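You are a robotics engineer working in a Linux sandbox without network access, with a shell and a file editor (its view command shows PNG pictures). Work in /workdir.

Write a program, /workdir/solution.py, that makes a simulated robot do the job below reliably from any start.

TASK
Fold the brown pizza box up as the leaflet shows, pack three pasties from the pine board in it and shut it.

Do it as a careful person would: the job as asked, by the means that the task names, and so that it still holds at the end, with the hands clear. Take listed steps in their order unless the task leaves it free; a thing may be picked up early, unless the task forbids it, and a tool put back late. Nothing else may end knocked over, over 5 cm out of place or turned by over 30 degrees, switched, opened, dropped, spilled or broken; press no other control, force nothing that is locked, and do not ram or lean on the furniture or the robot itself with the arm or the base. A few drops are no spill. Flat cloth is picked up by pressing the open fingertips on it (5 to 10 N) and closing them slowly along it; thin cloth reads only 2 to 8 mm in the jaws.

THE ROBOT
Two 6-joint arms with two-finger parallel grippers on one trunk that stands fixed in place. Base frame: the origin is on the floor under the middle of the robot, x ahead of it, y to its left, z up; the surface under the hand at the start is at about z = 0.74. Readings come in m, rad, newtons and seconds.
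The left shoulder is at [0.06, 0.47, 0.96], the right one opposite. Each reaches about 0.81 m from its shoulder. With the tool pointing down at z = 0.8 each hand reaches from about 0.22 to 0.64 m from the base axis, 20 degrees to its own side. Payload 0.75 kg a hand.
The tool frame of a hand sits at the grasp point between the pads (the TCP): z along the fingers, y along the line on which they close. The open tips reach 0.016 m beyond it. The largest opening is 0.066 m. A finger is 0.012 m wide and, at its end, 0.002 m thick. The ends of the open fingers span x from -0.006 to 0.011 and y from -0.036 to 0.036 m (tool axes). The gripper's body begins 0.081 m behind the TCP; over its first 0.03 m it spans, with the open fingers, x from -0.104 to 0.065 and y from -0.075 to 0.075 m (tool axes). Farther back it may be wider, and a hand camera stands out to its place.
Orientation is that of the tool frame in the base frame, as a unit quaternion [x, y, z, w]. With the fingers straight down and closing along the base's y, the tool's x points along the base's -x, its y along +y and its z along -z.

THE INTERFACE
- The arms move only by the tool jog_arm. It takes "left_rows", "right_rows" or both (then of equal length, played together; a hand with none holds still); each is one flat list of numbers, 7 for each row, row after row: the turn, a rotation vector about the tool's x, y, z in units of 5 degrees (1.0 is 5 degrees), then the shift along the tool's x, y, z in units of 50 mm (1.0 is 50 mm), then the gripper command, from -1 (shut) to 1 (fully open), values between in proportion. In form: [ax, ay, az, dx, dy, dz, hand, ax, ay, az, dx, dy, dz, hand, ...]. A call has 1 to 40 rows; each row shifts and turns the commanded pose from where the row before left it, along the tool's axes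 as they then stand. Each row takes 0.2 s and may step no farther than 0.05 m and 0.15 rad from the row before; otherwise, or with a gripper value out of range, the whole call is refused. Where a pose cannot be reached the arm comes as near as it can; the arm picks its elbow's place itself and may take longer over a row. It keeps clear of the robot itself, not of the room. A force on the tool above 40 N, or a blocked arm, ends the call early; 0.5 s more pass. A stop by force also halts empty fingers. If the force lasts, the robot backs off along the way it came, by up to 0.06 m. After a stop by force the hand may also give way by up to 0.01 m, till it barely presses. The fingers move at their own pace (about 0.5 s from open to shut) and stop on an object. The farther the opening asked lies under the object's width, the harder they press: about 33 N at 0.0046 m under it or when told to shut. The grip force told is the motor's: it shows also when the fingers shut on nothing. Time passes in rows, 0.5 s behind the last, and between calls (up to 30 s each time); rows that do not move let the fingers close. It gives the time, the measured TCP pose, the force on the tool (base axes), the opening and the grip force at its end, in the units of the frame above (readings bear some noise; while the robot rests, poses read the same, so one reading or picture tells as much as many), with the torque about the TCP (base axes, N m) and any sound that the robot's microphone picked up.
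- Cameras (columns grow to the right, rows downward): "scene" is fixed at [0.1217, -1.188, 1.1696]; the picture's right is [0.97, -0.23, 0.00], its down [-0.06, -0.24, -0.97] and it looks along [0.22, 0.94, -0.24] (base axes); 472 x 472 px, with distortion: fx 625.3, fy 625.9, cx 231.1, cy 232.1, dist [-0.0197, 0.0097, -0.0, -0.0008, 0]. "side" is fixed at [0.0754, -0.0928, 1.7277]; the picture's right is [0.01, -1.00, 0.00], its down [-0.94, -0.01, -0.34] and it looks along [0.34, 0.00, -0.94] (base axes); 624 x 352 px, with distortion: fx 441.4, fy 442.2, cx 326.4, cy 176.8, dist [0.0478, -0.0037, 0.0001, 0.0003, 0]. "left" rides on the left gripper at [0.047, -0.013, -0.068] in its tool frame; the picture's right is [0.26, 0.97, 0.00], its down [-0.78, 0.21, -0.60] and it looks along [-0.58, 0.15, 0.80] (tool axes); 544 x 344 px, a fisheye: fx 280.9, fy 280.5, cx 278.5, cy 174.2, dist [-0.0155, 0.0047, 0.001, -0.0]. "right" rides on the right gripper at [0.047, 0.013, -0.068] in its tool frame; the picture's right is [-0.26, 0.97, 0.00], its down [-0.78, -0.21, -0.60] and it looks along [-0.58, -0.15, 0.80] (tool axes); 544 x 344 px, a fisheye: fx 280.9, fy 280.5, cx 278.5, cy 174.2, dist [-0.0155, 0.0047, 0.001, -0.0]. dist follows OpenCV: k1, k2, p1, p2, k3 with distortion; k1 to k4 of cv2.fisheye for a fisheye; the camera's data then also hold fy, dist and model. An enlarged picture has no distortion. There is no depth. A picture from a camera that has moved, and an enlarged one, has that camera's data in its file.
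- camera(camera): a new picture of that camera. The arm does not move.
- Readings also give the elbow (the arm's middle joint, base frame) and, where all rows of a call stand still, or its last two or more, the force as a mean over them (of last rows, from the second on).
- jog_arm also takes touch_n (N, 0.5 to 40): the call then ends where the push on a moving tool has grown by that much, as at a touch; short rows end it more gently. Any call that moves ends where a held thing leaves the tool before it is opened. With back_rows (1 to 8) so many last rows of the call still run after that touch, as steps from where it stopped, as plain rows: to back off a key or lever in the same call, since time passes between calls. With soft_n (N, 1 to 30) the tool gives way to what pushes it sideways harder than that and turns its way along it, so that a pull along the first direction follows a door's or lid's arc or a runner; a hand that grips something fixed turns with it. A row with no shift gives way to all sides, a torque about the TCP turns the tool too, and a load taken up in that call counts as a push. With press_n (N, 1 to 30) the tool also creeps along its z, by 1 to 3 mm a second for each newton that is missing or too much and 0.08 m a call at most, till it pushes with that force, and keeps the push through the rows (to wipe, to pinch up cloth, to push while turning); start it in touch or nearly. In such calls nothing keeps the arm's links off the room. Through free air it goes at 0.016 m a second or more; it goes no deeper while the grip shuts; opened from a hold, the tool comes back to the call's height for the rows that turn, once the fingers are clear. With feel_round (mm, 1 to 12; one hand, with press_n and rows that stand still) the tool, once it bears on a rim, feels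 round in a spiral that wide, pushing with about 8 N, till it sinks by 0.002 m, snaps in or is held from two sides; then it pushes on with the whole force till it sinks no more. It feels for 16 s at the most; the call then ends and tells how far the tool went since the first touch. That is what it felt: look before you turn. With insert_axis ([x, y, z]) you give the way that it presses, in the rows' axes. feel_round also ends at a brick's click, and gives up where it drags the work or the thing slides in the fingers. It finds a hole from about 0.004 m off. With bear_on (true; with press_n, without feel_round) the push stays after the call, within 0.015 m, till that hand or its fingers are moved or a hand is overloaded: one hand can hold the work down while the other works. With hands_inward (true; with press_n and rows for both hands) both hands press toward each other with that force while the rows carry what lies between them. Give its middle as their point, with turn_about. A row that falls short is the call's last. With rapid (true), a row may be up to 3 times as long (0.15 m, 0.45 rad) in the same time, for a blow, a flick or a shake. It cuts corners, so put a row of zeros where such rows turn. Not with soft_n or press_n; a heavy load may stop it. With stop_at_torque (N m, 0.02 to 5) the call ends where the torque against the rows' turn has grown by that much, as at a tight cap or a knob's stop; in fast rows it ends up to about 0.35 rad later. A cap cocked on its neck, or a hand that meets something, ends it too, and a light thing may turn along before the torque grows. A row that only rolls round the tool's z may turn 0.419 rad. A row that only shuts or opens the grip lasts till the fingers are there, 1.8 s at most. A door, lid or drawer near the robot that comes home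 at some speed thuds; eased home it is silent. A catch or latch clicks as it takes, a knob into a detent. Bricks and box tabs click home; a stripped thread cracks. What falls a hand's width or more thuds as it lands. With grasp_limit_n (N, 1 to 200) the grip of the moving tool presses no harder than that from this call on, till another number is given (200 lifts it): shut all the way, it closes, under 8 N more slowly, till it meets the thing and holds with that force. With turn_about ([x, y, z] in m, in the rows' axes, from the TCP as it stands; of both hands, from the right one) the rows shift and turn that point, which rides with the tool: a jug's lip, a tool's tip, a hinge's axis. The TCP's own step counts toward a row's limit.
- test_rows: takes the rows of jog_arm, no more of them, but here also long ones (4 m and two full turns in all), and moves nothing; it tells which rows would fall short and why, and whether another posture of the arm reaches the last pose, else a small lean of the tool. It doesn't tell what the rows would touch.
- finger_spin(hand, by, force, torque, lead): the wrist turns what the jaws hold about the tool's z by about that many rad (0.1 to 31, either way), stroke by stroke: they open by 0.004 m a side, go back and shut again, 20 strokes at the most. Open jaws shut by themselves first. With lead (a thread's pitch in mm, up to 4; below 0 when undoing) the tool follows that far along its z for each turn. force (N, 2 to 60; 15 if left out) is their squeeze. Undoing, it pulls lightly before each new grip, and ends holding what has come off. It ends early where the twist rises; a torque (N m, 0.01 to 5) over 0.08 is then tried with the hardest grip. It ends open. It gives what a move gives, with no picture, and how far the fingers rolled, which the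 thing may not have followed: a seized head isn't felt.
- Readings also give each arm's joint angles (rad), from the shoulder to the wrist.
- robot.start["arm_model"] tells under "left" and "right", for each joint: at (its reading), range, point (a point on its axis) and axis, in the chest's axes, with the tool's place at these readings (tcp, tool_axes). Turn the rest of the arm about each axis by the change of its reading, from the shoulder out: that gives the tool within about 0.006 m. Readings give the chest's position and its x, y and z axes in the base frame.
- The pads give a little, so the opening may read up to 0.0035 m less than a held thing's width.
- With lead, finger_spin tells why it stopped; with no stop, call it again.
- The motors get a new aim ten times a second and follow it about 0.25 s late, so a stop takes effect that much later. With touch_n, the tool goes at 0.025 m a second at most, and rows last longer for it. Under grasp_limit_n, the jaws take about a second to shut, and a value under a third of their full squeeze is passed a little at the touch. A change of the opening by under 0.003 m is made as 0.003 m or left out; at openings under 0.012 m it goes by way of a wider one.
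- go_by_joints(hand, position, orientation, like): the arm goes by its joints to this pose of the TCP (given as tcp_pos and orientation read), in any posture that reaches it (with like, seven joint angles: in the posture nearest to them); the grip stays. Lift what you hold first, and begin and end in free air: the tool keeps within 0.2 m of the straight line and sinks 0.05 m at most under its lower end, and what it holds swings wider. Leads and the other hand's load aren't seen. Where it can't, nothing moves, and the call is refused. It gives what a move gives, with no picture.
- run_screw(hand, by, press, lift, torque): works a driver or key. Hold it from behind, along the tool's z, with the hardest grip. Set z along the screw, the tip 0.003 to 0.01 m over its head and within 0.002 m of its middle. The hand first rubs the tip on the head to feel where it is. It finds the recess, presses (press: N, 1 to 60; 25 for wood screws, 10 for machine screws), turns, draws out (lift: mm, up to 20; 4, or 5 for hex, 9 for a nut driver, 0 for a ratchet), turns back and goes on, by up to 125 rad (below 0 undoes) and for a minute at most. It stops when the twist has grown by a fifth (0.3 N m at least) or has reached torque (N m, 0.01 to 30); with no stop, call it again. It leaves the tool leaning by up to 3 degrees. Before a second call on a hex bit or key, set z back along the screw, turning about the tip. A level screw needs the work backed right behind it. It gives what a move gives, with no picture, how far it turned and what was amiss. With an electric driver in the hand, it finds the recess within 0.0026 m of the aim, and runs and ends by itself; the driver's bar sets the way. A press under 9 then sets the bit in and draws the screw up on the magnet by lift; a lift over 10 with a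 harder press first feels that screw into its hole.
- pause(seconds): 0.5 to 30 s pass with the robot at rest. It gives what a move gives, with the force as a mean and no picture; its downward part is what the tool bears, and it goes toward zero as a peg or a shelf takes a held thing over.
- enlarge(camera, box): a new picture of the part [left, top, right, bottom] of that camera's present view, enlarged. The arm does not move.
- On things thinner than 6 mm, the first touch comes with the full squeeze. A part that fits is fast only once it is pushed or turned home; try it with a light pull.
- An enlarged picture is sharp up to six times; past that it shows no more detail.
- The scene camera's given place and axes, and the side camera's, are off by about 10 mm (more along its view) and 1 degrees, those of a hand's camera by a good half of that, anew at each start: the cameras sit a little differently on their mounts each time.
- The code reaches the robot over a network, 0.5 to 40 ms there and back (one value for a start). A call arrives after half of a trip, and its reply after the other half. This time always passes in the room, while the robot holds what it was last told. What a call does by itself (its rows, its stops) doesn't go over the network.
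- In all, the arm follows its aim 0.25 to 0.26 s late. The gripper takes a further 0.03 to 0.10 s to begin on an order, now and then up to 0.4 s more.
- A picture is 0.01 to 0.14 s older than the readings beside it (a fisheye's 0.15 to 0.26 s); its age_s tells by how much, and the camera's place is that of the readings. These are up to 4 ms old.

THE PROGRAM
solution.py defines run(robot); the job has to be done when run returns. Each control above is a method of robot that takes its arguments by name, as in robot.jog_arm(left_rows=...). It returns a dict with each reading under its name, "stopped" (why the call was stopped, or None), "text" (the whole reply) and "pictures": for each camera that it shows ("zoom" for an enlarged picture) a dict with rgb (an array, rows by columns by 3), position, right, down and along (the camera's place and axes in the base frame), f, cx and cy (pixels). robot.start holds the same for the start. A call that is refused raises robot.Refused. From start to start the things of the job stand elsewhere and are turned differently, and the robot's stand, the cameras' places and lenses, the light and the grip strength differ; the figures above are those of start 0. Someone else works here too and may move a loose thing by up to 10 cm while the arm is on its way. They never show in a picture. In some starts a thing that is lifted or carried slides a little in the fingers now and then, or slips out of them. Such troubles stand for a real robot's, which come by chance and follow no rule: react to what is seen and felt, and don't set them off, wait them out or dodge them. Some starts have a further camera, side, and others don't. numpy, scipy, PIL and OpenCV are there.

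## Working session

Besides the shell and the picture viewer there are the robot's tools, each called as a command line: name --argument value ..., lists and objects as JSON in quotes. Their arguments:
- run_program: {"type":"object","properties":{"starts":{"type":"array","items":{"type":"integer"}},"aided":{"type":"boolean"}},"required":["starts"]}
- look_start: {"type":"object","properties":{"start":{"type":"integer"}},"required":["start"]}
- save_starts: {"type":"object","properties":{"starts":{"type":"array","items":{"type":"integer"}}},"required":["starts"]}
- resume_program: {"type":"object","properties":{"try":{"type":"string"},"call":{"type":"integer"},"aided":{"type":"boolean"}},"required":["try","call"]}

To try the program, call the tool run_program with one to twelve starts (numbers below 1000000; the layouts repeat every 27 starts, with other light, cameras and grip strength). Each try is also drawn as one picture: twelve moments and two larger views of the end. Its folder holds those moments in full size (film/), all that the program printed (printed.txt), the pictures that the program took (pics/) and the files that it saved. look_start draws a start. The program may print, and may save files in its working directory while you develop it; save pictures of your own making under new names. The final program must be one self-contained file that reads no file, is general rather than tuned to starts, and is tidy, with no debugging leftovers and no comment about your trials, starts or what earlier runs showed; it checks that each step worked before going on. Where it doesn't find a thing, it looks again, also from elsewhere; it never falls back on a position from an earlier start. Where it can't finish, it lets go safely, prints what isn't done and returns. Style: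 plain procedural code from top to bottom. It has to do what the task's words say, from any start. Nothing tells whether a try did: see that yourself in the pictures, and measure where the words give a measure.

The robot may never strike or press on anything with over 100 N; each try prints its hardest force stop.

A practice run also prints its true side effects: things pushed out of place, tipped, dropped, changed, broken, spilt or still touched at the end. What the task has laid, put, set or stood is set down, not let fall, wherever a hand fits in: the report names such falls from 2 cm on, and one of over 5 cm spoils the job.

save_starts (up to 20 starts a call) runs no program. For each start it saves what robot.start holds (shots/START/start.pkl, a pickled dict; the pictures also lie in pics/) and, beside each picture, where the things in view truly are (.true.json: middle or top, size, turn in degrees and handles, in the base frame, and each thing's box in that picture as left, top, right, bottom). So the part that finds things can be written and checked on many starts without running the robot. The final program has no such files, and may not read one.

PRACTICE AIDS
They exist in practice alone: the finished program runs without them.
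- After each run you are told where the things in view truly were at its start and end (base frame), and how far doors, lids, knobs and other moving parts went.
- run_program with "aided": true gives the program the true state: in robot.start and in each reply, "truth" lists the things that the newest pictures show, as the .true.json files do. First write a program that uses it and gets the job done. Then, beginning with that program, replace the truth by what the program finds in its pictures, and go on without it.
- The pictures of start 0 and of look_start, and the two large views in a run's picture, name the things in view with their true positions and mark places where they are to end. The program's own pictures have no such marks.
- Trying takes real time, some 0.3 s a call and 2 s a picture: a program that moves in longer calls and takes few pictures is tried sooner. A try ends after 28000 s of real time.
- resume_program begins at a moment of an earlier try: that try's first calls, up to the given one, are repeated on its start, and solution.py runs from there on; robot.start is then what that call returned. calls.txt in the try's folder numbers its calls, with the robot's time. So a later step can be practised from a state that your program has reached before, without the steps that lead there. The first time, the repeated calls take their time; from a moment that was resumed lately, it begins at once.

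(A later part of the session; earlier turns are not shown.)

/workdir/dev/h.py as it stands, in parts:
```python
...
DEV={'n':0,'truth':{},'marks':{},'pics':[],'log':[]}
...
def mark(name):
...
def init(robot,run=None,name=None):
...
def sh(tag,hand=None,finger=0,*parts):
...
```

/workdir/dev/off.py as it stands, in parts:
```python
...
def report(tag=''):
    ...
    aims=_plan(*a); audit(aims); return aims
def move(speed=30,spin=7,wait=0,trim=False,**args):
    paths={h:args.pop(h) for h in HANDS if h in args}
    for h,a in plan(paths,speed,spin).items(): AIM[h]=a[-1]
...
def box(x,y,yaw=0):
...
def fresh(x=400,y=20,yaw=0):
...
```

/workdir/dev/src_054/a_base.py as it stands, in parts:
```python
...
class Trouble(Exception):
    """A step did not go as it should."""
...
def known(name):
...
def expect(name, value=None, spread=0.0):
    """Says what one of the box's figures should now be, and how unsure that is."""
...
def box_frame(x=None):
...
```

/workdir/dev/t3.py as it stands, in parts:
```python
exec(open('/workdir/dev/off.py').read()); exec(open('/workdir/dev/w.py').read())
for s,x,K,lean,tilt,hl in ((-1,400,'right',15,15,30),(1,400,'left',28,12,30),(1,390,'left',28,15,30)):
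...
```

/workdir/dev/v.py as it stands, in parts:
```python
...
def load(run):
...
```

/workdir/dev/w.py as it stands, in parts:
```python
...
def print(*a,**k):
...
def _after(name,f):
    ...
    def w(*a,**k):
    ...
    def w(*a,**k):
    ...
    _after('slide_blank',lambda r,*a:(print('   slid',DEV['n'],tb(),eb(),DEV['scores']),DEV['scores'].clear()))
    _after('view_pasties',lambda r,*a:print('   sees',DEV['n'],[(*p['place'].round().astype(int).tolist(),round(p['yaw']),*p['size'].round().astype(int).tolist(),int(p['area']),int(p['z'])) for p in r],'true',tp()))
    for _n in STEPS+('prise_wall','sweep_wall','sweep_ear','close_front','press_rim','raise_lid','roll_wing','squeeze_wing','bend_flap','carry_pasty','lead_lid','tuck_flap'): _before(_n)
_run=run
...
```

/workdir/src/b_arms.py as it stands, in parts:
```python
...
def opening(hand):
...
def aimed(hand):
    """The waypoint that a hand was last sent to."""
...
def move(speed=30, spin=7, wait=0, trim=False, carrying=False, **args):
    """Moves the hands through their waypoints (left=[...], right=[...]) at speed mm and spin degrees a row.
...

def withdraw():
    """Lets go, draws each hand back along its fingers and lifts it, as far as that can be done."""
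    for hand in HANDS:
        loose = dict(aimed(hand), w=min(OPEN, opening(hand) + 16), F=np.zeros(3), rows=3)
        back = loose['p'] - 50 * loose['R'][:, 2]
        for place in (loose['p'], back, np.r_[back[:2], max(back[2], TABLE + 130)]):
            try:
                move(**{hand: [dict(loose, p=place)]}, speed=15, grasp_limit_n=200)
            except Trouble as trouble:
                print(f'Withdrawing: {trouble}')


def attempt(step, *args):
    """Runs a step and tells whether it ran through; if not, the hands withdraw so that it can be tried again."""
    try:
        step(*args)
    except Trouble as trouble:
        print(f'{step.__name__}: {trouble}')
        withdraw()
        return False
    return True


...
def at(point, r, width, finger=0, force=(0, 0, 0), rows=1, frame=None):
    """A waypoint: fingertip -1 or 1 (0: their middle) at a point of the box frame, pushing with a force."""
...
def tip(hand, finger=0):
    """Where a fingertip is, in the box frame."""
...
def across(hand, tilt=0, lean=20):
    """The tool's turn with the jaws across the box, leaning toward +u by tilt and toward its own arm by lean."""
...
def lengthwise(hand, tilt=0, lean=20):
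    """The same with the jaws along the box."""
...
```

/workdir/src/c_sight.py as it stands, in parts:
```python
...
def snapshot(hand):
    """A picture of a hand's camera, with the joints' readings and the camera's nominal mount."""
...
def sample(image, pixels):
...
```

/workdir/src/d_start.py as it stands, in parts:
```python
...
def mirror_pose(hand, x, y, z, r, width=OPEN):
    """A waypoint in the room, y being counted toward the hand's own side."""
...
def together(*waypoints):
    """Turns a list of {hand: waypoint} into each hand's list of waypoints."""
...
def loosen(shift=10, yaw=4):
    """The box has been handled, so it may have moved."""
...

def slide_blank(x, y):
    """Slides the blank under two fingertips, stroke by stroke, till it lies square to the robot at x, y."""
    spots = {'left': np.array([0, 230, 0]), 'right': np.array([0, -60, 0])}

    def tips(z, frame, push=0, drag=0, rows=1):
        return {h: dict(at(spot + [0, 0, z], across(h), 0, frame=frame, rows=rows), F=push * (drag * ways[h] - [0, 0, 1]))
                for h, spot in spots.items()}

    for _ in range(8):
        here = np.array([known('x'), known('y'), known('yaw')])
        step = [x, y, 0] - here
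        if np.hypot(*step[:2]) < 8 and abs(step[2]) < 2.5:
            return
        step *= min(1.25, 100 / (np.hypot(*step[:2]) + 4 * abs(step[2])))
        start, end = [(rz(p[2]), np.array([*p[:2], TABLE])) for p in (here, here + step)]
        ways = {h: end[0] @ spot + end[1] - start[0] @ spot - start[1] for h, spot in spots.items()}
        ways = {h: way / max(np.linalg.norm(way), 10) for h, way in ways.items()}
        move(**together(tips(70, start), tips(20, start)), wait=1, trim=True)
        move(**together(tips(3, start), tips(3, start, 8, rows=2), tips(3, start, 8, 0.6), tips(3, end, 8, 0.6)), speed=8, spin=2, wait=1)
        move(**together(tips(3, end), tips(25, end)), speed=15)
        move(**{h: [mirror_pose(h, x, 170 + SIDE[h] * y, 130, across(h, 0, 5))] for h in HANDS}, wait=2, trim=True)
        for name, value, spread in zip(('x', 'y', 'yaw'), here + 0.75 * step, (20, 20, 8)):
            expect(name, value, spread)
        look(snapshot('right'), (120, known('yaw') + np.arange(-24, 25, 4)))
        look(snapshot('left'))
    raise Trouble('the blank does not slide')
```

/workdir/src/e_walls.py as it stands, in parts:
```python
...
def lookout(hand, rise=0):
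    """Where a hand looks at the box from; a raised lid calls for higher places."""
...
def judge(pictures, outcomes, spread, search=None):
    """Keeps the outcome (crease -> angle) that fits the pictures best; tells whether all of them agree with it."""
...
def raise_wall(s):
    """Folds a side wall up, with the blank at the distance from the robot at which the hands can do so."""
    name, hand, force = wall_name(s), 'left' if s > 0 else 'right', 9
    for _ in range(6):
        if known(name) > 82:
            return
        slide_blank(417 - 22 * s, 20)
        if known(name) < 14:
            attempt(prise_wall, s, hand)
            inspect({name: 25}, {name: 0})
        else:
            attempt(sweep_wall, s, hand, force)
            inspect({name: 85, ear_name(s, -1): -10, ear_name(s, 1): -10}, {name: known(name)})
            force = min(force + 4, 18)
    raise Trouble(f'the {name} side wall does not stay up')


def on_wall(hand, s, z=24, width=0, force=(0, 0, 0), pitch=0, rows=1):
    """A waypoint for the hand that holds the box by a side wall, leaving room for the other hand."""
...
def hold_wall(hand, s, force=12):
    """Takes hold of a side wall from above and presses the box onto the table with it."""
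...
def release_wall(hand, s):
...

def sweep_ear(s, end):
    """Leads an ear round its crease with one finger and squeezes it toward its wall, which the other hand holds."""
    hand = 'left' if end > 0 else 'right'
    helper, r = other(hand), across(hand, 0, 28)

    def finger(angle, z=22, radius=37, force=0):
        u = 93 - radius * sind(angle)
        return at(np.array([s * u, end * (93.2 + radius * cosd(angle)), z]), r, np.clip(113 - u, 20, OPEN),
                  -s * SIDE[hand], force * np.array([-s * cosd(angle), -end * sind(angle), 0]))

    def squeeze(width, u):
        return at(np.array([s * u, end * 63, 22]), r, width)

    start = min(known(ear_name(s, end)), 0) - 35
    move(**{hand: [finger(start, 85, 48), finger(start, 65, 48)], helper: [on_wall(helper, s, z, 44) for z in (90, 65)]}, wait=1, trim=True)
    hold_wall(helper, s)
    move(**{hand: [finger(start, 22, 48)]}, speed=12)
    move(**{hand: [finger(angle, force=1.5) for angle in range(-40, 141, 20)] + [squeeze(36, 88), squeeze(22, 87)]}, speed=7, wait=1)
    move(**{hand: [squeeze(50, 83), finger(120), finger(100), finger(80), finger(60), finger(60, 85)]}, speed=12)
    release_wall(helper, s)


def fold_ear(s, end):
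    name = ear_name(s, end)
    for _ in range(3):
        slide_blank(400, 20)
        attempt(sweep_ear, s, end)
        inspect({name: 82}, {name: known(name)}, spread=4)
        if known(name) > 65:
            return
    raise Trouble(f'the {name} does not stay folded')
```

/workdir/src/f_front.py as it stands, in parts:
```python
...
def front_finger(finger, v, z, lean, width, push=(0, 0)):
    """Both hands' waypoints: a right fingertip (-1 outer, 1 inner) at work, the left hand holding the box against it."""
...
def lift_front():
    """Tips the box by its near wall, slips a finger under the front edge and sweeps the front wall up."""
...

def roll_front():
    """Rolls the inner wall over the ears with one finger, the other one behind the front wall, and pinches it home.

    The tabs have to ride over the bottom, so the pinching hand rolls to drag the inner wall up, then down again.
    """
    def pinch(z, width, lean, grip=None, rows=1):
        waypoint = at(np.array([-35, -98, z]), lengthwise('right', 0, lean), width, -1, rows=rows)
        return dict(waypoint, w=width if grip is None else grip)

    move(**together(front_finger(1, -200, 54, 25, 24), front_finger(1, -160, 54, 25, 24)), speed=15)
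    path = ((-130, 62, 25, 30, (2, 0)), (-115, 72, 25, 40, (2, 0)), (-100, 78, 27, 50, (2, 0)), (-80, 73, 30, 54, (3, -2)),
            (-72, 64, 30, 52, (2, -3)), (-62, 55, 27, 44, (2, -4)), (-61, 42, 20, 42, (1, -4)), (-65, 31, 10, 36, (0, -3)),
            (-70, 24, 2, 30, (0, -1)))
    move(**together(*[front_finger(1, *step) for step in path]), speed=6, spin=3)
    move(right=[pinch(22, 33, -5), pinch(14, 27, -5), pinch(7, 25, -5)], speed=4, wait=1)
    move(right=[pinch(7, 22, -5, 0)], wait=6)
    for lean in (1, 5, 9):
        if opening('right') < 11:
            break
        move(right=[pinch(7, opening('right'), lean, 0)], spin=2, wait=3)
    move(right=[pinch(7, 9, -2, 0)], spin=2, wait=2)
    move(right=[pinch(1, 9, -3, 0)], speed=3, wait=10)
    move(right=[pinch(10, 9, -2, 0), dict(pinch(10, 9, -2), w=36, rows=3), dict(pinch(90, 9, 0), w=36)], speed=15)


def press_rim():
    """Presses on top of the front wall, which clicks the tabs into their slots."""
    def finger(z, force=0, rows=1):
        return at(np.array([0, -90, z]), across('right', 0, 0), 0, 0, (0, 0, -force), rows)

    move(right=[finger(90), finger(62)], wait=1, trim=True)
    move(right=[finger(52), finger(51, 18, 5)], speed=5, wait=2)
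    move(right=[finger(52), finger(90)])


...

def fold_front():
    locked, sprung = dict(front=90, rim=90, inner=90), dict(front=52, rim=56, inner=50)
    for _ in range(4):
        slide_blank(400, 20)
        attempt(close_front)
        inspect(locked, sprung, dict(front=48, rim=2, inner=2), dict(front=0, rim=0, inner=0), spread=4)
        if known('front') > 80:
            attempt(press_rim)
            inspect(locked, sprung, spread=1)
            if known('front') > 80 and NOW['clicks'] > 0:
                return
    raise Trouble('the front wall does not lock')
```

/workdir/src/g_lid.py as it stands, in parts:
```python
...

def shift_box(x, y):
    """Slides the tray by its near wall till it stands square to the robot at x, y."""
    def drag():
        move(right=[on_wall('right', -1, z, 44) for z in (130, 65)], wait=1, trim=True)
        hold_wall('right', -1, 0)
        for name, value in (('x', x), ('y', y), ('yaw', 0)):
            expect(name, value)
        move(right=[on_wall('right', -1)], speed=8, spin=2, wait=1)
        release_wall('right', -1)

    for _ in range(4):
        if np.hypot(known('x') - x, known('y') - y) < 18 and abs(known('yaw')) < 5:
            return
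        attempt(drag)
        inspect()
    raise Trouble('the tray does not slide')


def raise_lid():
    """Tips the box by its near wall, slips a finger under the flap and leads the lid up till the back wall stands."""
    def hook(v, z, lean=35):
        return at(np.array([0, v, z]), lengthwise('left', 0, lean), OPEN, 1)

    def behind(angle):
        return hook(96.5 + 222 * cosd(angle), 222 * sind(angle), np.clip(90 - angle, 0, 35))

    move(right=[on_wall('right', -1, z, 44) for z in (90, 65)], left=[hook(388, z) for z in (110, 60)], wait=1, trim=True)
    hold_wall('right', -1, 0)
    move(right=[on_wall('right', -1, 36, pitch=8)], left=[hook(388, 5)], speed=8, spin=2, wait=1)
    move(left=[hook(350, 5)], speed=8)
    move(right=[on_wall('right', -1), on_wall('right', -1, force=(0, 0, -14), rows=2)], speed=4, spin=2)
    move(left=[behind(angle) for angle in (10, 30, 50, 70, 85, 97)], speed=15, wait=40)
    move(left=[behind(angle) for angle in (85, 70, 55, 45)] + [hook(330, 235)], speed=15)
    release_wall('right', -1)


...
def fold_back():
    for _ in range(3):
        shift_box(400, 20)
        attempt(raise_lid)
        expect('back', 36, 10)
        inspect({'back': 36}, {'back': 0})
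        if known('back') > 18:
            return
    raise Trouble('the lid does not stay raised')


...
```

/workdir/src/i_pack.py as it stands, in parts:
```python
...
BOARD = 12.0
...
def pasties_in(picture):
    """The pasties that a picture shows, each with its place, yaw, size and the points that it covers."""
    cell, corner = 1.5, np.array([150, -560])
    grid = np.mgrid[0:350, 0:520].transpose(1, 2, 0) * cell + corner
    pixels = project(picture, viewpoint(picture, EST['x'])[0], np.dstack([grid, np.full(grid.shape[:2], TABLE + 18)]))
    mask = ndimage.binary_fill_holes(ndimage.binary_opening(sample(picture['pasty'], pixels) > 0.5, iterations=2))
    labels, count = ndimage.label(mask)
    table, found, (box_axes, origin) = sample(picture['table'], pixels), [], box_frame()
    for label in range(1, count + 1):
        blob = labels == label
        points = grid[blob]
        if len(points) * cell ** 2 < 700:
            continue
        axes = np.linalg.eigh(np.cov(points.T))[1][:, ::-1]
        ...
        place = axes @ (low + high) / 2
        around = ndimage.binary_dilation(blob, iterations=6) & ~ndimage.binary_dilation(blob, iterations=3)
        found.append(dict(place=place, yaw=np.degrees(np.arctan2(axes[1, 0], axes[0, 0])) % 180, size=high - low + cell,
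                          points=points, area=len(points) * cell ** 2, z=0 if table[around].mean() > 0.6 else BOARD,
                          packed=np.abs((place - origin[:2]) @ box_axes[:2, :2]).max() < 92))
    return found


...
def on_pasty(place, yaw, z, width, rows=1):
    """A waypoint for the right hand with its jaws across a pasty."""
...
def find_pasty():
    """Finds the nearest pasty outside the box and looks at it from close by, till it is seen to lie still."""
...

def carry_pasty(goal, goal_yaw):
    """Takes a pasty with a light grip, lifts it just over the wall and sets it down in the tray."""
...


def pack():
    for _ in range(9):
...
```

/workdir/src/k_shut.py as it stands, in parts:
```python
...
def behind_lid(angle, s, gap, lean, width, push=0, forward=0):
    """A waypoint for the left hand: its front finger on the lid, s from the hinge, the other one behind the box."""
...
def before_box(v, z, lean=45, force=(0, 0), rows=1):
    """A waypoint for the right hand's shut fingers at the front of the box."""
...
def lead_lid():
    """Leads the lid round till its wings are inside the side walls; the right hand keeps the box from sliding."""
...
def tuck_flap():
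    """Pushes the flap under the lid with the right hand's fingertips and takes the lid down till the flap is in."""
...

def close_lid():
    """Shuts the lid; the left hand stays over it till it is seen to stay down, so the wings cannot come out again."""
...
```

```bash
cd /workdir; cp -r src dev/src_059; python dev/lg.py 059_start2 139 158 front rim inner | cut -c1-150; echo; python dev/lg.py 059_start0 136 147 front rim inner | cut -c1-150; grep -n '^\[' runs/059_start2/log.txt | tail -6
```

```text
140 260s L[-94, 56, 65] F[2, -1, 3] w44 R[-36, -191, 61] F[-1, 1, 3] w66 | 0.1 -0.2 0.2 box 392,16,1
141 264s L[-93, 57, 23] F[0, 2, 5] w2 R[-36, -191, 61] F[-2, 0, 3] w66 | 0.1 -0.2 0.2 box 392,16,1
142 265s L[-93, 57, 23] F[0, 2, 3] w2 R[-36, -191, 61] F[-1, 1, 2] w66 | 0.1 -0.2 0.2 box 392,16,1
143 266s L[-91, 59, 31] F[3, -6, -4] w2 R[-34, -189, 24] F[-3, -2, 2] w66 | 0.1 -0.2 0.2 box 395,16,1 tilt5 z13
144 268s L[-91, 59, 31] F[4, -5, -4] w2 R[-35, -157, 24] F[-4, -3, 3] w66 | 0.1 -0.2 0.2 box 395,16,1 tilt5 z13
145 269s L[-92, 59, 23] F[-2, 2, 17] w2 R[-35, -157, 23] F[-3, -2, 0] w66 | 8.4 4.0 3.4 box 395,19,2
146 276s L[-92, 59, 23] F[-1, 7, 17] w2 R[-36, -74, 56] F[-4, -7, 0] w66 | 82.6 1.3 1.3 box 394,19,2 tilt1 z2
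147 279s L[-92, 59, 22] F[2, -2, 16] w2 R[-33, -207, 80] F[6, 4, -4] w66 | 42.5 1.3 1.3 box 394,19,2
148 280s L[-92, 59, 22] F[-1, 2, 18] w2 R[-31, -176, 50] F[-2, -4, 2] w24 | 47.2 1.9 1.7 box 394,19,2
149 287s L[-91, 59, 22] F[0, 0, 16] w2 R[-35, -82, 26] F[-3, -5, 5] w29 | 89.1 91.0 46.0 box 395,19,2
150 289s L[-91, 59, 22] F[1, 0, 17] w2 R[-36, -84, 11] F[0, -1, 10] w25 | 90.3 96.3 60.7 box 395,19,2
151 292s L[-91, 59, 22] F[-1, 2, 19] w2 R[-33, -90, 11] F[1, -2, 0] w8 | 90.5 69.6 110.4 box 396,21,3
152 293s L[-91, 59, 22] F[0, 2, 18] w2 R[-35, -91, 11] F[7, 10, -1] w8 | 90.0 69.0 111.1 box 395,20,2
153 296s L[-91, 59, 22] F[0, 2, 17] w2 R[-34, -91, 11] F[-8, -11, 18] w8 | 90.4 69.6 110.5 box 395,20,2
154 299s L[-92, 59, 22] F[0, 2, 18] w2 R[-40, -90, 89] F[1, 0, -4] w36 | 51.9 50.1 63.2 box 394,19,2
155 302s L[-91, 56, 88] F[0, 0, -5] w30 R[-40, -89, 90] F[0, 0, -3] w36 | 51.8 50.1 63.2 box 394,19,2
156 306s L[-31, 168, 129] F[0, -1, -5] w66 R[-41, -164, 130] F[4, 5, -2] w66 | 51.8 50.1 63.2 box 394,19,2

136 256s L[-91, 57, 22] F[0, 0, 18] w2 R[-35, -172, 47] F[-6, -4, 2] w24 | 51.3 1.8 1.7 box 398,21,0
137 263s L[-91, 57, 22] F[-1, 1, 3] w2 R[-36, -83, 26] F[4, 3, 3] w30 | 88.0 96.1 40.1 box 398,21,1
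138 264s L[-91, 57, 22] F[-1, 3, 17] w2 R[-35, -83, 25] F[4, 5, 3] w30 | 88.4 96.4 40.9 box 398,21,1
139 266s L[-90, 57, 22] F[0, 2, 16] w2 R[-30, -84, 18] F[1, -3, 10] w25 | 90.5 97.5 54.4 box 399,22,1
140 268s L[-90, 57, 22] F[0, 0, 14] w2 R[-29, -85, 18] F[5, 4, 1] w20 | 90.5 90.6 68.3 box 400,22,1
141 270s L[-90, 57, 22] F[0, 1, 14] w2 R[-29, -89, 19] F[2, 0, 2] w12 | 89.8 72.0 99.7 box 400,22,1
142 272s L[-90, 57, 22] F[-2, 2, 14] w2 R[-29, -91, 19] F[7, 5, 2] w9 | 89.9 70.7 109.4 box 400,22,1
143 273s L[-90, 57, 22] F[0, 2, 13] w2 R[-29, -92, 18] F[-6, -10, 9] w8 | 90.1 79.5 100.9 box 399,22,1
144 276s L[-90, 57, 22] F[0, 2, 14] w2 R[-29, -91, 18] F[-8, -14, 18] w8 | 90.5 79.6 100.8 box 400,22,1
145 279s L[-90, 57, 22] F[-1, 2, 12] w2 R[-36, -88, 96] F[0, 2, -4] w36 | 89.5 79.5 99.5 box 400,22,1
146 282s L[-89, 53, 86] F[1, 0, -5] w30 R[-35, -88, 97] F[1, 1, -4] w36 | 89.5 79.5 99.5 box 400,22,1
147 286s L[-29, 166, 126] F[1, -1, -4] w66 R[-38, -167, 134] F[3, 3, -3] w64 | 89.5 79.5 99.5 box 400,22,1
40:[close_front#12: call 139, 256 s]
44:[close_front#13: call 158, 306 s]
50:[close_front#14: call 191, 362 s]
56:[close_front#15: call 218, 410 s]
60:[end: call 238, 454 s]
62:[(472, -351, 764, -101, 0), (317, -312, 764, -98, 0), (395, -332, 764, -109, 0)]
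```

```bash
cd /workdir; cat > solution.py <<'E'
exec(open('/workdir/dev/h.py').read()); exec(open('/workdir/dev/w.py').read())
def pinch(z, width, lean, grip=None, rows=1):
    waypoint = at(np.array([-35, -98, z]), lengthwise('right', 0, lean), width, -1, rows=rows)
    return dict(waypoint, w=width if grip is None else grip)
def S(t): sh(t,'right',-1,'front','rim','inner'); print('      grip',NOW['reading']['right_finger_force'],NOW['clicks'])
@guarded
def run(robot):
    init(robot,'059_start2','close_front#12')
    lift_front()
    move(**together(front_finger(1, -200, 54, 25, 24), front_finger(1, -160, 54, 25, 24)), speed=15)
    path = ((-130, 62, 25, 30, (2, 0)), (-115, 72, 25, 40, (2, 0)), (-100, 78, 27, 50, (2, 0)), (-80, 73, 30, 54, (3, -2)),
            (-72, 64, 30, 52, (2, -3)), (-62, 55, 27, 44, (2, -4)), (-61, 42, 20, 42, (1, -4)), (-65, 31, 10, 36, (0, -3)),
            (-70, 24, 2, 30, (0, -1)))
    move(**together(*[front_finger(1, *step) for step in path]), speed=6, spin=3); S('rolled'); mark('rolled')
    move(right=[pinch(22, 33, -5), pinch(14, 27, -5), pinch(7, 25, -5)], speed=4, wait=1); S('down')
    move(right=[pinch(7, 22, -5, 0)], wait=6); S('pinched'); mark('pinched')
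    for grip in (6,10,14):
        move(right=[pinch(7, 9, -3, 0)], wait=3, grasp_limit_n=5); S('eased')
        move(right=[pinch(24, 9, -3, 0)], speed=4, wait=1); S('up')
        move(right=[pinch(24, 9, -3, 0)], wait=3, grasp_limit_n=grip); S('grip')
        for z in (16,8,1):
            move(right=[pinch(z, 9, -3, 0)], speed=3, wait=2); S('slide')
        if NOW['clicks']>=2: break
    move(right=[pinch(10, 9, -2, 0), dict(pinch(10, 9, -2), w=36, rows=3), dict(pinch(90, 9, 0), w=36)], speed=15); S('off')
E
```

```text
(no output)
```

resume_program --try "059_start2" --call 139 --aided true

```text
start 2: the program ran to its end; ended at 322 s after 32 calls; force stops 0; side effects: oven box left side is still touched; picture: runs/060_start2/film.png
truly, at the start (base frame, m): brown pizza box middle [0.353, 0.025, 0.741], turned -19.0 degrees; pasty middle [0.472, -0.351, 0.764], turned -101.0 degrees; brown pizza box inside top [0.354, 0.027, 0.743], turned -19.0 degrees; pasty middle [0.317, -0.312, 0.764], turned -98.0 degrees; pasty middle [0.395, -0.332, 0.764], turned -109.0 degrees; brown pizza box front wall middle [0.313, -0.089, 0.741], turned to -0.0 degrees (shut 90.0, open 0.0); brown pizza box left side middle [0.244, 0.064, 0.741], turned to 0.0 degrees (shut 90.0, open 0.0); brown pizza box left front ear middle [0.203, -0.052, 0.741], turned to -0.0 degrees (shut 90.0, open 0.0); brown pizza box wall top middle [0.304, -0.114, 0.741], turned to -0.0 degrees (shut 90.0, open 0.0); pine board middle [0.395, -0.332, 0.746], turned -104.0 degrees; brown pizza box inner wall middle [0.295, -0.14, 0.741], turned to 0.0 degrees (shut 90.0, open 0.0); brown pizza box right side middle [0.462, -0.013, 0.741], turned to 0.0 degrees (shut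 90.0, open 0.0); brown pizza box right front ear middle [0.421, -0.129, 0.741], turned to -0.0 degrees (shut 90.0, open 0.0); brown pizza box back wall middle [0.393, 0.139, 0.741], turned to -0.0 degrees (shut 90.0, open 0.0); brown pizza box left back ear middle [0.284, 0.177, 0.741], turned to 0.0 degrees (shut 90.0, open 0.0); brown pizza box right back ear middle [0.502, 0.1, 0.741], turned to 0.0 degrees (shut 90.0, open 0.0)
truly, at the end (base frame, m): brown pizza box middle [0.396, 0.016, 0.742], turned 1.0 degrees; pasty middle [0.472, -0.351, 0.764], turned -101.0 degrees; brown pizza box inside top [0.396, 0.017, 0.743], turned 1.0 degrees; pasty middle [0.317, -0.312, 0.764], turned -98.0 degrees; pasty middle [0.395, -0.332, 0.764], turned -109.0 degrees; brown pizza box left back ear middle [0.328, 0.111, 0.766], turned to 82.9 degrees (shut 90.0, open 0.0); brown pizza box left side middle [0.303, 0.014, 0.766], turned to 88.4 degrees (shut 90.0, open 0.0); brown pizza box wall top middle [0.398, -0.078, 0.791], turned to 73.4 degrees (shut 90.0, open 0.0); brown pizza box left front ear middle [0.335, -0.079, 0.766], turned to 89.7 degrees (shut 90.0, open 0.0); brown pizza box inner wall middle [0.398, -0.074, 0.768], turned to 105.4 degrees (shut 90.0, open 0.0); brown pizza box front wall middle [0.398, -0.081, 0.766], turned to 89.7 degrees (shut 90.0, open 0.0); brown pizza box back wall middle [0.393, 0.136, 0.742], turned to 0.1 degrees (shut 90.0, open 0.0); brown pizza box right front ear middle [0.461, -0.076, 0.766], turned to 89.6 degrees (shut 90.0, open 0.0); brown pizza box right back ear middle [0.459, 0.112, 0.766], turned to 87.2 degrees (shut 90.0, open 0.0); brown pizza box right side middle [0.488, 0.018, 0.766], turned to 88.5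 degrees (shut 90.0, open 0.0); brown pizza box left lid wing middle [0.285, 0.253, 0.742], turned to 0.8 degrees (shut 90.0, open 0.0)
truly, parts that move: brown pizza box front wall turns from 90 (shut) to 0 (open) degrees: -0 at the start, -0 to 90.5 on the way, 89.7 at the end; brown pizza box left side turns from 90 (shut) to 0 (open) degrees: 0 at the start, 0 to 146.7 on the way, 88.4 at the end; brown pizza box left front ear turns from 90 (shut) to 0 (open) degrees: -0 at the start, -27.9 to 157.6 on the way, 89.7 at the end; brown pizza box wall top turns from 90 (shut) to 0 (open) degrees: -0 at the start, -0.3 to 89.4 on the way, 73.4 at the end; brown pizza box inner wall turns from 90 (shut) to 0 (open) degrees: 0 at the start, -0.2 to 110.1 on the way, 105.4 at the end; brown pizza box right side turns from 90 (shut) to 0 (open) degrees: 0 at the start, 0 to 140.1 on the way, 88.5 at the end; brown pizza box right front ear turns from 90 (shut) to 0 (open) degrees: -0 at the start, -11.7 to 161.2 on the way, 89.6 at the end; brown pizza box back wall turns from 90 (shut) to 0 (open) degrees: -0 at the start, -0.2 to 3.6 on the way, 0.1 at the end
      grip 0.0 0
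[end: call 171, 322 s]
   true fr=90 ri=73 in=105 ne=88 nfe=90 nbe=83 fa=88 ffe=90 fbe=87 box 396,16,1 est 395.0,21.4,0.9
```

```bash
cd /workdir; cat runs/060*/log.txt | cut -c1-170
```

```text
149 rolled [-34.7, -97.4, 23.5] F[-4, -5, 5] w30 87.5 86.0 53.7 box 394,19,2
      grip 1.7 0
[rolled: call 149, 287 s]
  !! 150 stopped in row 8 (right hand): the held thing left the tool; the commanded pose is now the measured one
151 down [-33.7, -97.6, 6.9] F[3, 3, 3] w26 90.4 89.4 70.0 box 394,18,1
      grip 2.8 0
152 pinched [-29.5, -95.5, 7.4] F[2, -4, -4] w9 90.4 70.0 110.1 box 396,20,3
      grip 31.9 0
[pinched: call 152, 292 s]
153 eased [-32.0, -96.8, 7.3] F[7, 7, -5] w9 90.0 70.6 109.4 box 395,19,2
      grip 6.7 0
154 up [-35.4, -98.6, 17.0] F[4, 2, -12] w9 89.9 71.2 108.9 box 394,16,1 tilt5 z11
      grip 6.0 0
155 grip [-34.9, -98.6, 17.5] F[3, 1, -11] w9 89.9 71.2 108.9 box 394,16,1 tilt5 z11
      grip 5.4 0
156 slide [-32.7, -98.3, 15.8] F[1, -1, 1] w9 89.9 71.2 108.9 box 395,17,2 tilt4 z9
      grip 5.7 0
157 slide [-33.0, -99.1, 8.4] F[-3, -7, 4] w9 89.9 71.6 108.6 box 395,16,1
      grip 5.7 0
158 slide [-33.0, -99.2, 5.1] F[-3, -7, 9] w9 90.0 73.2 107.0 box 395,16,1
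      grip 6.5 0
159 eased [-33.8, -99.6, 5.1] F[4, 2, -7] w9 90.0 73.3 106.9 box 395,16,1
      grip 6.7 0
160 up [-35.7, -100.6, 16.5] F[2, 2, -10] w9 90.0 73.3 106.9 box 394,14,1 tilt6 z12
      grip 5.9 0
161 grip [-35.1, -100.3, 17.3] F[3, 1, -10] w9 89.9 73.3 106.9 box 395,14,1 tilt6 z13
      grip 9.2 0
162 slide [-31.9, -99.3, 15.7] F[-1, -3, 2] w9 89.9 73.4 106.8 box 396,16,2 tilt5 z10
      grip 8.9 0
163 slide [-32.1, -99.2, 9.2] F[1, -2, 3] w9 90.0 73.5 106.7 box 396,16,2 tilt4 z6
      grip 9.4 0
164 slide [-31.5, -98.8, 5.7] F[-3, -6, 9] w9 90.0 73.6 106.6 box 396,16,2
      grip 9.8 0
165 eased [-34.2, -99.7, 5.9] F[5, 5, -5] w9 90.0 73.7 106.5 box 395,15,1
      grip 6.9 0
166 up [-36.0, -100.8, 16.6] F[2, -1, -11] w9 90.0 73.7 106.5 box 394,14,1 tilt5 z12
      grip 6.5 0
167 grip [-35.3, -100.5, 17.9] F[2, 2, -10] w9 89.9 73.7 106.6 box 395,14,1 tilt6 z12
      grip 11.8 0
168 slide [-31.5, -98.8, 15.9] F[1, -1, 2] w9 89.9 73.7 106.6 box 396,16,2 tilt5 z11
      grip 11.7 0
169 slide [-33.0, -99.2, 8.7] F[-1, -3, 3] w9 90.3 73.8 106.5 box 395,16,1 tilt3 z5
      grip 12.2 0
170 slide [-32.4, -99.1, 6.2] F[-3, -8, 10] w9 90.3 73.8 106.4 box 396,16,1
      grip 11.9 0
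171 off [-36.9, -106.0, 91.2] F[0, 0, -4] w36 89.7 73.4 105.4 box 396,16,1
      grip 0.0 0
[end: call 171, 322 s]
   true fr=90 ri=73 in=105 ne=88 nfe=90 nbe=83 fa=88 ffe=90 fbe=87 box 396,16,1 est 395.0,21.4,0.9
[(472, -351, 764, -101, 0), (317, -312, 764, -98, 0), (395, -332, 764, -109, 0)]
```

```bash
cd /workdir; cat > solution.py <<'E'
exec(open('/workdir/dev/h.py').read()); exec(open('/workdir/dev/w.py').read())
def pinch(z, width, lean, grip=None, rows=1):
    waypoint = at(np.array([-35, -98, z]), lengthwise('right', 0, lean), width, -1, rows=rows)
    return dict(waypoint, w=width if grip is None else grip)
def S(t): sh(t,'right',-1,'front','rim','inner'); print('      grip',NOW['reading']['right_finger_force'],NOW['clicks'])
@guarded
def run(robot):
    init(robot,'060_start2','pinched')
    for lean in (2,9,3,-2,-6):
        move(right=[pinch(7, opening('right'), lean, 0)], spin=2, wait=3); S(f'lean{lean}')
    move(right=[pinch(7, 9, -2, 0), dict(pinch(7, 9, -2), w=36, rows=3), dict(pinch(90, 9, 0), w=36)], speed=15); S('off')
E
```

```text
(no output)
```

resume_program --try "060_start2" --call 152 --aided true

```text
start 2: the program ran to its end; ended at 304 s after 6 calls; force stops 0; side effects: oven box left side is still touched; picture: runs/061_start2/film.png
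truly, at the start (base frame, m): brown pizza box middle [0.353, 0.025, 0.741], turned -19.0 degrees; pasty middle [0.472, -0.351, 0.764], turned -101.0 degrees; brown pizza box inside top [0.354, 0.027, 0.743], turned -19.0 degrees; pasty middle [0.317, -0.312, 0.764], turned -98.0 degrees; pasty middle [0.395, -0.332, 0.764], turned -109.0 degrees; brown pizza box front wall middle [0.313, -0.089, 0.741], turned to -0.0 degrees (shut 90.0, open 0.0); brown pizza box left side middle [0.244, 0.064, 0.741], turned to 0.0 degrees (shut 90.0, open 0.0); brown pizza box left front ear middle [0.203, -0.052, 0.741], turned to -0.0 degrees (shut 90.0, open 0.0); brown pizza box wall top middle [0.304, -0.114, 0.741], turned to -0.0 degrees (shut 90.0, open 0.0); pine board middle [0.395, -0.332, 0.746], turned -104.0 degrees; brown pizza box inner wall middle [0.295, -0.14, 0.741], turned to 0.0 degrees (shut 90.0, open 0.0); brown pizza box right side middle [0.462, -0.013, 0.741], turned to 0.0 degrees (shut 90.0, open 0.0); brown pizza box right front ear middle [0.421, -0.129, 0.741], turned to -0.0 degrees (shut 90.0, open 0.0); brown pizza box back wall middle [0.393, 0.139, 0.741], turned to -0.0 degrees (shut 90.0, open 0.0); brown pizza box left back ear middle [0.284, 0.177, 0.741], turned to 0.0 degrees (shut 90.0, open 0.0); brown pizza box right back ear middle [0.502, 0.1, 0.741], turned to 0.0 degrees (shut 90.0, open 0.0)
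truly, at the end (base frame, m): brown pizza box middle [0.395, 0.017, 0.742], turned 2.0 degrees; pasty middle [0.472, -0.351, 0.764], turned -101.0 degrees; brown pizza box inside top [0.395, 0.019, 0.743], turned 2.0 degrees; pasty middle [0.317, -0.312, 0.764], turned -98.0 degrees; pasty middle [0.395, -0.332, 0.764], turned -109.0 degrees; brown pizza box left back ear middle [0.328, 0.112, 0.766], turned to 82.9 degrees (shut 90.0, open 0.0); brown pizza box left side middle [0.303, 0.014, 0.766], turned to 88.7 degrees (shut 90.0, open 0.0); brown pizza box wall top middle [0.398, -0.077, 0.79], turned to 78.3 degrees (shut 90.0, open 0.0); brown pizza box left front ear middle [0.335, -0.078, 0.766], turned to 89.6 degrees (shut 90.0, open 0.0); brown pizza box inner wall middle [0.398, -0.073, 0.767], turned to 100.7 degrees (shut 90.0, open 0.0); brown pizza box front wall middle [0.398, -0.08, 0.766], turned to 89.5 degrees (shut 90.0, open 0.0); brown pizza box back wall middle [0.392, 0.138, 0.742], turned to 0.1 degrees (shut 90.0, open 0.0); brown pizza box right front ear middle [0.461, -0.075, 0.766], turned to 89.6 degrees (shut 90.0, open 0.0); brown pizza box right back ear middle [0.458, 0.113, 0.766], turned to 87.2 degrees (shut 90.0, open 0.0); brown pizza box right side middle [0.487, 0.019, 0.766], turned to 88.8 degrees (shut 90.0, open 0.0); brown pizza box left lid wing middle [0.283, 0.253, 0.742], turned to 0.3 degrees (shut 90.0, open 0.0)
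truly, parts that move: brown pizza box front wall turns from 90 (shut) to 0 (open) degrees: -0 at the start, -0 to 90.5 on the way, 89.5 at the end; brown pizza box left side turns from 90 (shut) to 0 (open) degrees: 0 at the start, 0 to 89.5 on the way, 88.7 at the end; brown pizza box left front ear turns from 90 (shut) to 0 (open) degrees: -0 at the start, -0 to 90 on the way, 89.6 at the end; brown pizza box wall top turns from 90 (shut) to 0 (open) degrees: -0 at the start, -0.2 to 89.4 on the way, 78.3 at the end; brown pizza box inner wall turns from 90 (shut) to 0 (open) degrees: 0 at the start, 0 to 112.3 on the way, 100.7 at the end; brown pizza box right side turns from 90 (shut) to 0 (open) degrees: 0 at the start, 0 to 89.2 on the way, 88.8 at the end; brown pizza box right front ear turns from 90 (shut) to 0 (open) degrees: -0 at the start, -0 to 91 on the way, 89.6 at the end; brown pizza box back wall turns from 90 (shut) to 0 (open) degrees: -0 at the start, -0 to 2.9 on the way, 0.1 at the end
      grip 0.1 2
[end: call 158, 304 s]
   true fr=90 ri=78 in=101 ne=89 nfe=90 nbe=83 fa=89 ffe=90 fbe=87 box 395,17,2 est 395.0,21.4,0.9
```

```bash
cd /workdir; cat runs/061*/log.txt | cut -c1-170
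```

```text
153 lean2 [-32.3, -96.5, 8.1] F[7, 7, -3] w8 90.0 68.5 111.5 box 395,18,2 tilt1 z1
      grip 31.5 0
154 lean9 [-33.6, -97.6, 7.6] F[8, 8, -5] w11 89.9 65.8 112.3 box 395,17,1 tilt1 z1
      grip 32.3 0
155 lean3 [-34.0, -98.0, 7.1] F[-5, -9, 0] w9 89.8 75.0 105.3 box 394,16,1
      grip 31.9 0
156 lean-2 [-33.2, -98.1, 7.2] F[-4, -8, 0] w8 90.2 77.6 102.8 box 395,16,1
      grip 31.8 0
  !! 157 heard: click, click
157 lean-6 [-32.3, -98.5, 7.3] F[-4, -9, 0] w9 90.5 79.4 101.1 box 395,17,2
      grip 31.6 2
158 off [-37.0, -106.0, 91.4] F[0, 1, -3] w36 89.5 78.3 100.7 box 395,17,2
      grip 0.1 2
[end: call 158, 304 s]
   true fr=90 ri=78 in=101 ne=89 nfe=90 nbe=83 fa=89 ffe=90 fbe=87 box 395,17,2 est 395.0,21.4,0.9
[(472, -351, 764, -101, 0), (317, -312, 764, -98, 0), (395, -332, 764, -109, 0)]
```

```bash
cd /workdir; python - <<'E'
import re
def sub(f,a,b):
    s=open('src/'+f).read(); assert s.count(a)==1,(f,a,s.count(a)); open('src/'+f,'w').write(s.replace(a,b))
def cut(f,a,b,new):
    s=open('src/'+f).read(); i=s.index(a); j=s.index(b,i) if b else len(s); open('src/'+f,'w').write(s[:i]+new+s[j:]); return s[i:j]
cut('b_arms.py','def withdraw','def attempt','''def withdraw():
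    """Lets go, draws each hand back along its fingers and lifts it, as far as that can be done."""
    for hand in HANDS:
        AIM[hand] = dict(AIM[hand], w=min(OPEN, opening(hand) + 16))
        loose = dict(aimed(hand), F=np.zeros(3), rows=3)
        back = loose['p'] - 50 * loose['R'][:, 2]
        for place, limit in ((loose['p'], 4), (back, 4), (np.r_[back[:2], max(back[2], TABLE + 130)], 200)):
            try:
                move(**{hand: [dict(loose, p=place)]}, speed=15, grasp_limit_n=limit)
            except Trouble as trouble:
                print(f'Withdrawing: {trouble}')


''')
cut('d_start.py','def slide_blank',None,'''def misplaced(x, y, shift, yaw):
    return np.hypot(known('x') - x, known('y') - y) > shift or abs(known('yaw')) > yaw


def stroke(step):
    """Presses a fingertip of each hand on the blank and moves both by this step in x, y and yaw.

    The left hand leans away from the robot where it can, or its soft joints would dig the finger in.
    """
    spots = {'left': np.array([0, 230, 0]), 'right': np.array([0, -60, 0])}
    here = np.array([known('x'), known('y'), known('yaw')])
    start, end = [(rz(p[2]), np.array([*p[:2], TABLE])) for p in (here, here + step)]
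    ways = {h: end[0] @ spot + end[1] - start[0] @ spot - start[1] for h, spot in spots.items()}
    reach = max((axes @ spots['left'] + origin)[0] for axes, origin in (start, end))
    turns = {'left': across('left', np.interp(reach, (440, 560), (18, 0)), 0), 'right': across('right')}

    def tips(z, frame, push=0, drag=0, rows=1):
        return {h: dict(at(spot + [0, 0, z], turns[h], 0, frame=frame, rows=rows),
                        F=push * (drag * ways[h] / max(np.linalg.norm(ways[h]), 10) - [0, 0, 1])) for h, spot in spots.items()}

    move(**together(tips(70, start), tips(20, start)), wait=1, trim=True)
    move(**together(tips(3, start), tips(3, start, 7, rows=2), tips(3, start, 7, 0.6), tips(3, end, 7, 0.6)), speed=8, spin=2, wait=1)
    move(**together(tips(3, end), tips(25, end)), speed=15)


def slide_blank(x, y):
    """Slides the flat blank, stroke by stroke, till it lies square to the robot at x, y."""
    for _ in range(10):
        if not misplaced(x, y, 8, 2.5):
            return
        step = np.array([x - known('x'), y - known('y'), -known('yaw')])
        step *= min(1.25, 100 / (np.hypot(*step[:2]) + 4 * abs(step[2])))
        attempt(stroke, step)
        move(**{h: [mirror_pose(h, x, 170 + SIDE[h] * y, 130, across(h, 0, 5))] for h in HANDS}, wait=2, trim=True)
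        for name, change, spread in zip(('x', 'y', 'yaw'), 0.75 * step, (20, 20, 8)):
            expect(name, known(name) + change, spread)
        if not judge([snapshot(hand) for hand in HANDS[::-1]], (), 0, (120, known('yaw') + np.arange(-24, 25, 4))):
            inspect()
    raise Trouble('the blank does not slide')


''')
cut('g_lid.py','def shift_box','def raise_lid','')
sub('e_walls.py','def sweep_ear','''def shift_box(x, y):
    """Slides the box by its near wall till it stands square to the robot at x, y."""
    hand = 'left' if known('back') < 15 else 'right'

    def drag():
        aside = {'right': [mirror_pose('right', 350, 260, 160, across('right', 0, 5))]} if hand == 'left' else {}
        move(**{hand: [on_wall(hand, -1, z, 44) for z in (130, 65)]}, **aside, wait=1, trim=True)
        hold_wall(hand, -1, 0)
        for name, value in (('x', x), ('y', y), ('yaw', 0)):
            expect(name, value)
        move(**{hand: [on_wall(hand, -1)]}, speed=8, spin=2, wait=1)
        release_wall(hand, -1)

    for _ in range(5):
        if not misplaced(x, y, 14, 4):
            return
        attempt(drag)
        inspect()
    raise Trouble('the box does not slide')


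def sweep_ear''')
sub('e_walls.py','slide_blank(417 - 22 * s, 20)','(shift_box if s > 0 else slide_blank)(417 - 22 * s, 20)')
sub('e_walls.py','slide_blank(400, 20)','shift_box(400, 20)')
cut('f_front.py','def roll_front','def press_rim','''def roll_front():
    """Rolls the inner wall over the ears with one finger, while the other one keeps the front wall up."""
    if known('rim') < 25:
        path = [(1, -200, 54, 25, 24), (1, -160, 54, 25, 24), (1, -130, 62, 25, 30, (2, 0)), (1, -115, 72, 25, 40, (2, 0)),
                (1, -100, 78, 27, 50, (2, 0)), (1, -80, 73, 30, 54, (3, -2)), (1, -72, 64, 30, 52, (2, -3))]
    else:
        path = [(-1, -200, 30, 45, 60), (-1, -170, 22, 45, 60), (-1, -125, 25, 45, 60, (2, 0)), (-1, -100, 30, 42, 56, (3, 0))]
    path += [(1, -62, 55, 27, 44, (2, -4)), (1, -61, 42, 20, 42, (1, -4)), (1, -65, 31, 10, 36, (0, -3)), (1, -70, 24, 2, 30, (0, -1))]
    move(**together(*[front_finger(*step) for step in path[:2]]), speed=15)
    move(**together(*[front_finger(*step) for step in path[2:]]), speed=6, spin=3)


def lock_front():
    """Pinches the doubled wall and rocks the hand: one way drags the tabs over the bottom, the other into their slots."""
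    def pinch(z, width, lean, grip=None, rows=1):
        waypoint = at(np.array([-35, -98, z]), lengthwise('right', 0, lean), width, -1, rows=rows)
        return dict(waypoint, w=width if grip is None else grip)

    move(right=[pinch(22, 33, -5), pinch(14, 27, -5), pinch(7, 25, -5)], speed=4, wait=1)
    move(right=[pinch(7, 22, -5, 0)], wait=6)
    clicks = NOW['clicks']
    for _ in range(3):
        for lean in (2, 9, 1, -7):
            move(right=[pinch(7, opening('right'), lean, 0)], spin=2, wait=3)
        if NOW['clicks'] > clicks:
            break
    move(right=[pinch(7, 9, -2, 0), dict(pinch(7, 9, -2), w=36, rows=3), dict(pinch(90, 9, 0), w=36)], speed=15)


''')
sub('f_front.py',"    roll_front()\n","    roll_front()\n    lock_front()\n")
cut('f_front.py','def fold_front',None,'''def fold_front():
    locked, sprung = dict(front=90, rim=90, inner=90), dict(front=52, rim=52, inner=60)
    unrolled = [dict(front=50, rim=50, inner=30), dict(front=48, rim=2, inner=2), dict(front=0, rim=0, inner=0)]
    for _ in range(4):
        shift_box(400, 20)
        attempt(close_front)
        inspect(locked, sprung, *unrolled, spread=4)
        if known('front') > 80:
            attempt(press_rim)
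            inspect(locked, sprung, spread=1)
            if known('front') > 80 and NOW['clicks'] > 0:
                return
    raise Trouble('the front wall does not lock')


''')
cut('i_pack.py','def carry_pasty','def pack','''def feel_down(place, yaw, top, width):
    """Lowers the right hand in small steps from this height till it just touches; gives the height reached."""
    move(right=[on_pasty(place, yaw, z, width) for z in (top + 30, top)], speed=10, wait=2, carrying=True)
    free = NOW['reading']['right_force'][2]
    for z in np.arange(top - 1.5, -8, -1.5):
        move(right=[on_pasty(place, yaw, z, width)], wait=2, carrying=True)
        if NOW['reading']['right_force'][2] > max(free, 2.5) + 2.5:
            return z
    raise Trouble('the fingers feel nothing under them')


def carry_pasty(goal, goal_yaw):
    """Takes a pasty with a light grip, lifts it just over the wall and sets it down in the tray."""
    pasty = find_pasty()
    place, yaw = pasty['place'], pasty['yaw']
    z = feel_down(place, yaw, BOARD + 6, OPEN)
    move(right=[on_pasty(place, yaw, z, 0)], wait=8, grasp_limit_n=4)
    width = opening('right')
    if not 30 < width < 56:
        raise Trouble('the pasty is not in the jaws')
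    move(right=[on_pasty(place, yaw, 66, 0)], speed=12, carrying=True)
    move(right=[on_pasty(goal, goal_yaw, 66, 0)], speed=25, wait=2, trim=True, carrying=True)
    if opening('right') < 25:
        raise Trouble('the pasty slipped out')
    z = feel_down(goal, goal_yaw, CARD + 8, 0)
    move(right=[on_pasty(goal, goal_yaw, z + 1, width + 8, 4), on_pasty(goal, goal_yaw, 70, width + 8)], speed=12)


''')
sub('i_pack.py',"    table, found, (box_axes, origin) = sample(picture['table'], pixels), [], box_frame()","    found, (box_axes, origin) = [], box_frame()")
sub('i_pack.py',"        around = ndimage.binary_dilation(blob, iterations=6) & ~ndimage.binary_dilation(blob, iterations=3)\n","")
sub('i_pack.py'," z=0 if table[around].mean() > 0.6 else BOARD,","")
cut('k_shut.py','def close_lid',None,'''def look_at_lid(*outcomes):
    """Looks down on the lid's front edge; tells whether the lid is down with its flap inside."""
    move(right=[at(np.array([-20, -130, 170]), across('right', 0, 10), OPEN)], wait=2, trim=True)
    loosen(4, 1)
    likely = [dict(back=89, lid=lid, flap=flap) for lid, flap in ((90, 88), (84, 20), (75, 58), (62, 58))]
    if not judge([snapshot('right')], likely + list(outcomes), 5):
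        inspect(*likely, *outcomes, spread=5)
    return known('back') + known('lid') > 174 and known('flap') > 45


def close_lid():
    """Shuts the lid; the left hand stays over it till it is seen to stay down, so the wings cannot come out again."""
    lead_lid()
    move(right=[before_box(-150, 40)])
    for _ in range(4):
        if look_at_lid():
            break
        if known('back') + known('lid') < 137:
            raise Trouble('the wings have not gone into the tray')
        tuck_flap()
    move(left=[behind_lid(155, 56, 5, 34, OPEN), behind_lid(178, 10, 110, 20, OPEN)])


def shut():
    for _ in range(3):
        if known('lid') > 30:
            break
        shift_box(380, -55)
        attempt(close_lid)
        expect('lid', 90)
        move(left=[lookout('left')])
        if look_at_lid(*[dict(back=back, lid=lid, flap=55) for back, lid in ((70, 55), (50, 50), (48, 25), (32, 2))]):
            return
    raise Trouble('the lid does not stay shut')


''')
for f in ('g_lid.py',): s=open('src/'+f).read(); open('src/'+f,'w').write(s.rstrip('\n')+'\n\n\n')
s=open('src/i_pack.py').read(); open('src/i_pack.py','w').write(s.rstrip('\n')+'\n\n\n')
s=open('dev/w.py').read().replace(",int(p['z']))",")").replace("    _after('view_pasties'","    _after('feel_down',lambda r,*a:print('   felt',DEV['n'],r,NOW['reading']['right_force'],tip('right').round(1)))\n    _after('view_pasties'").replace("'close_front',","'close_front','lock_front',")
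open('dev/w.py','w').write(s)
s=open('dev/off.py').read().replace("def move(speed=30,spin=7,wait=0,trim=False,**args):","def move(speed=30,spin=7,wait=0,trim=False,carrying=False,**args):")
open('dev/off.py','w').write(s)
E
cat > dev/x.py <<'E'
exec(open('/workdir/dev/off.py').read())
def check_grip(*a): pass
def inspect(*a,**k):
    move(**{h:[lookout(h)] for h in HANDS})
def T(tag,f,*a):
    try: f(*a)
    except Trouble as t: print(tag,'TROUBLE',t)
    report(tag)
import json
for s in range(27):
    T_=json.load(open(f'/workdir/shots/{s}/pics/000_scene.true.json')); T_=T_ if isinstance(T_,list) else T_.get('things',T_)
    b=[t for t in T_ if t['name']=='brown pizza box'][0]
    fresh(b['centre'][0]*1e3,b['centre'][1]*1e3,b['yaw'])
    def go():
        for i in range(8):
            if not misplaced(439,20,8,2.5): break
            step=np.array([439-known('x'),20-known('y'),-known('yaw')]); step*=min(1.25,100/(np.hypot(*step[:2])+4*abs(step[2])))
            stroke(step); box(*(np.array([known('x'),known('y'),known('yaw')])+0.8*step)); inspect()
    T(s,go)
E
python dev/x.py
```

```text
0 hands=112 l limit=24j1 l q5=61 r limit=16j1 r q5=33 stand=151r table=53rcam
1 hands=111 l limit=22j1 l q5=56 r limit=19j1 r q5=21 stand=67r table=53rcam
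2 hands=110 l limit=24j1 l q5=57 r limit=18j1 r q5=27 stand=97r table=53rcam
3 hands=110 l limit=14j1 l q5=56 r limit=20j1 r q5=37 stand=198l table=53rcam
4 hands=107 l limit=24j1 l q5=52 r limit=15j1 r q5=45 stand=155l table=53rcam
5 hands=107 l limit=24j1 l q5=50 r limit=11j1 r q5=45 stand=137l table=53rcam
6 hands=109 l limit=21j1 l q5=60 r limit=19j1 r q5=32 stand=144r table=53rcam
7 hands=110 l limit=21j1 l q5=58 r limit=18j1 r q5=25 stand=100r table=53rcam
8 hands=112 l limit=23j1 l q5=61 r limit=19j1 r q5=42 stand=185r table=53rcam
9 hands=108 l limit=13j1 l q5=57 r limit=18j1 r q5=28 stand=149r table=53rcam
10 hands=110 l limit=13j1 l q5=60 r limit=19j1 r q5=21 stand=110r table=53rcam
11 hands=108 l limit=24j1 l q5=43 r limit=15j1 r q5=45 stand=72l table=53rcam
12 hands=110 l limit=23j1 l q5=56 r limit=19j1 r q5=45 stand=172l table=53rcam
13 hands=107 l limit=24j1 l q5=50 r limit=12j1 r q5=44 stand=139l table=53rcam
14 hands=112 l limit=24j1 l q5=53 r limit=18j1 r q5=33 stand=108l table=53rcam
15 hands=108 l limit=24j1 l q5=45 r limit=18j1 r q5=45 stand=92l table=53rcam
16 hands=110 l limit=20j1 l q5=59 r limit=18j1 r q5=26 stand=115r table=53rcam
17 hands=109 l limit=24j1 l q5=51 r limit=19j1 r q5=45 stand=136l table=53rcam
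18 hands=109 l limit=13j1 l q5=60 r limit=19j1 r q5=22 stand=113r table=53rcam
19 hands=110 l limit=20j1 l q5=60 r limit=18j1 r q5=36 stand=188r table=53rcam
20 hands=110 l limit=22j1 l q5=60 r limit=19j1 r q5=33 stand=154r table=53rcam
21 hands=112 l limit=24j1 l q5=61 r limit=19j1 r q5=42 stand=198l table=53rcam
22 hands=107 l limit=23j1 l q5=43 r limit=7j1 r q5=43 stand=95l table=53rcam
23 hands=111 l limit=24j1 l q5=51 r limit=19j1 r q5=36 stand=97l table=53rcam
24 hands=108 l limit=24j1 l q5=56 r limit=16j1 r q5=45 stand=164l table=53rcam
25 hands=106 l limit=24j1 l q5=52 r limit=12j1 r q5=45 stand=153l table=53rcam
26 hands=112 l limit=24j1 l q5=58 r limit=19j1 r q5=32 stand=125r table=53rcam
```

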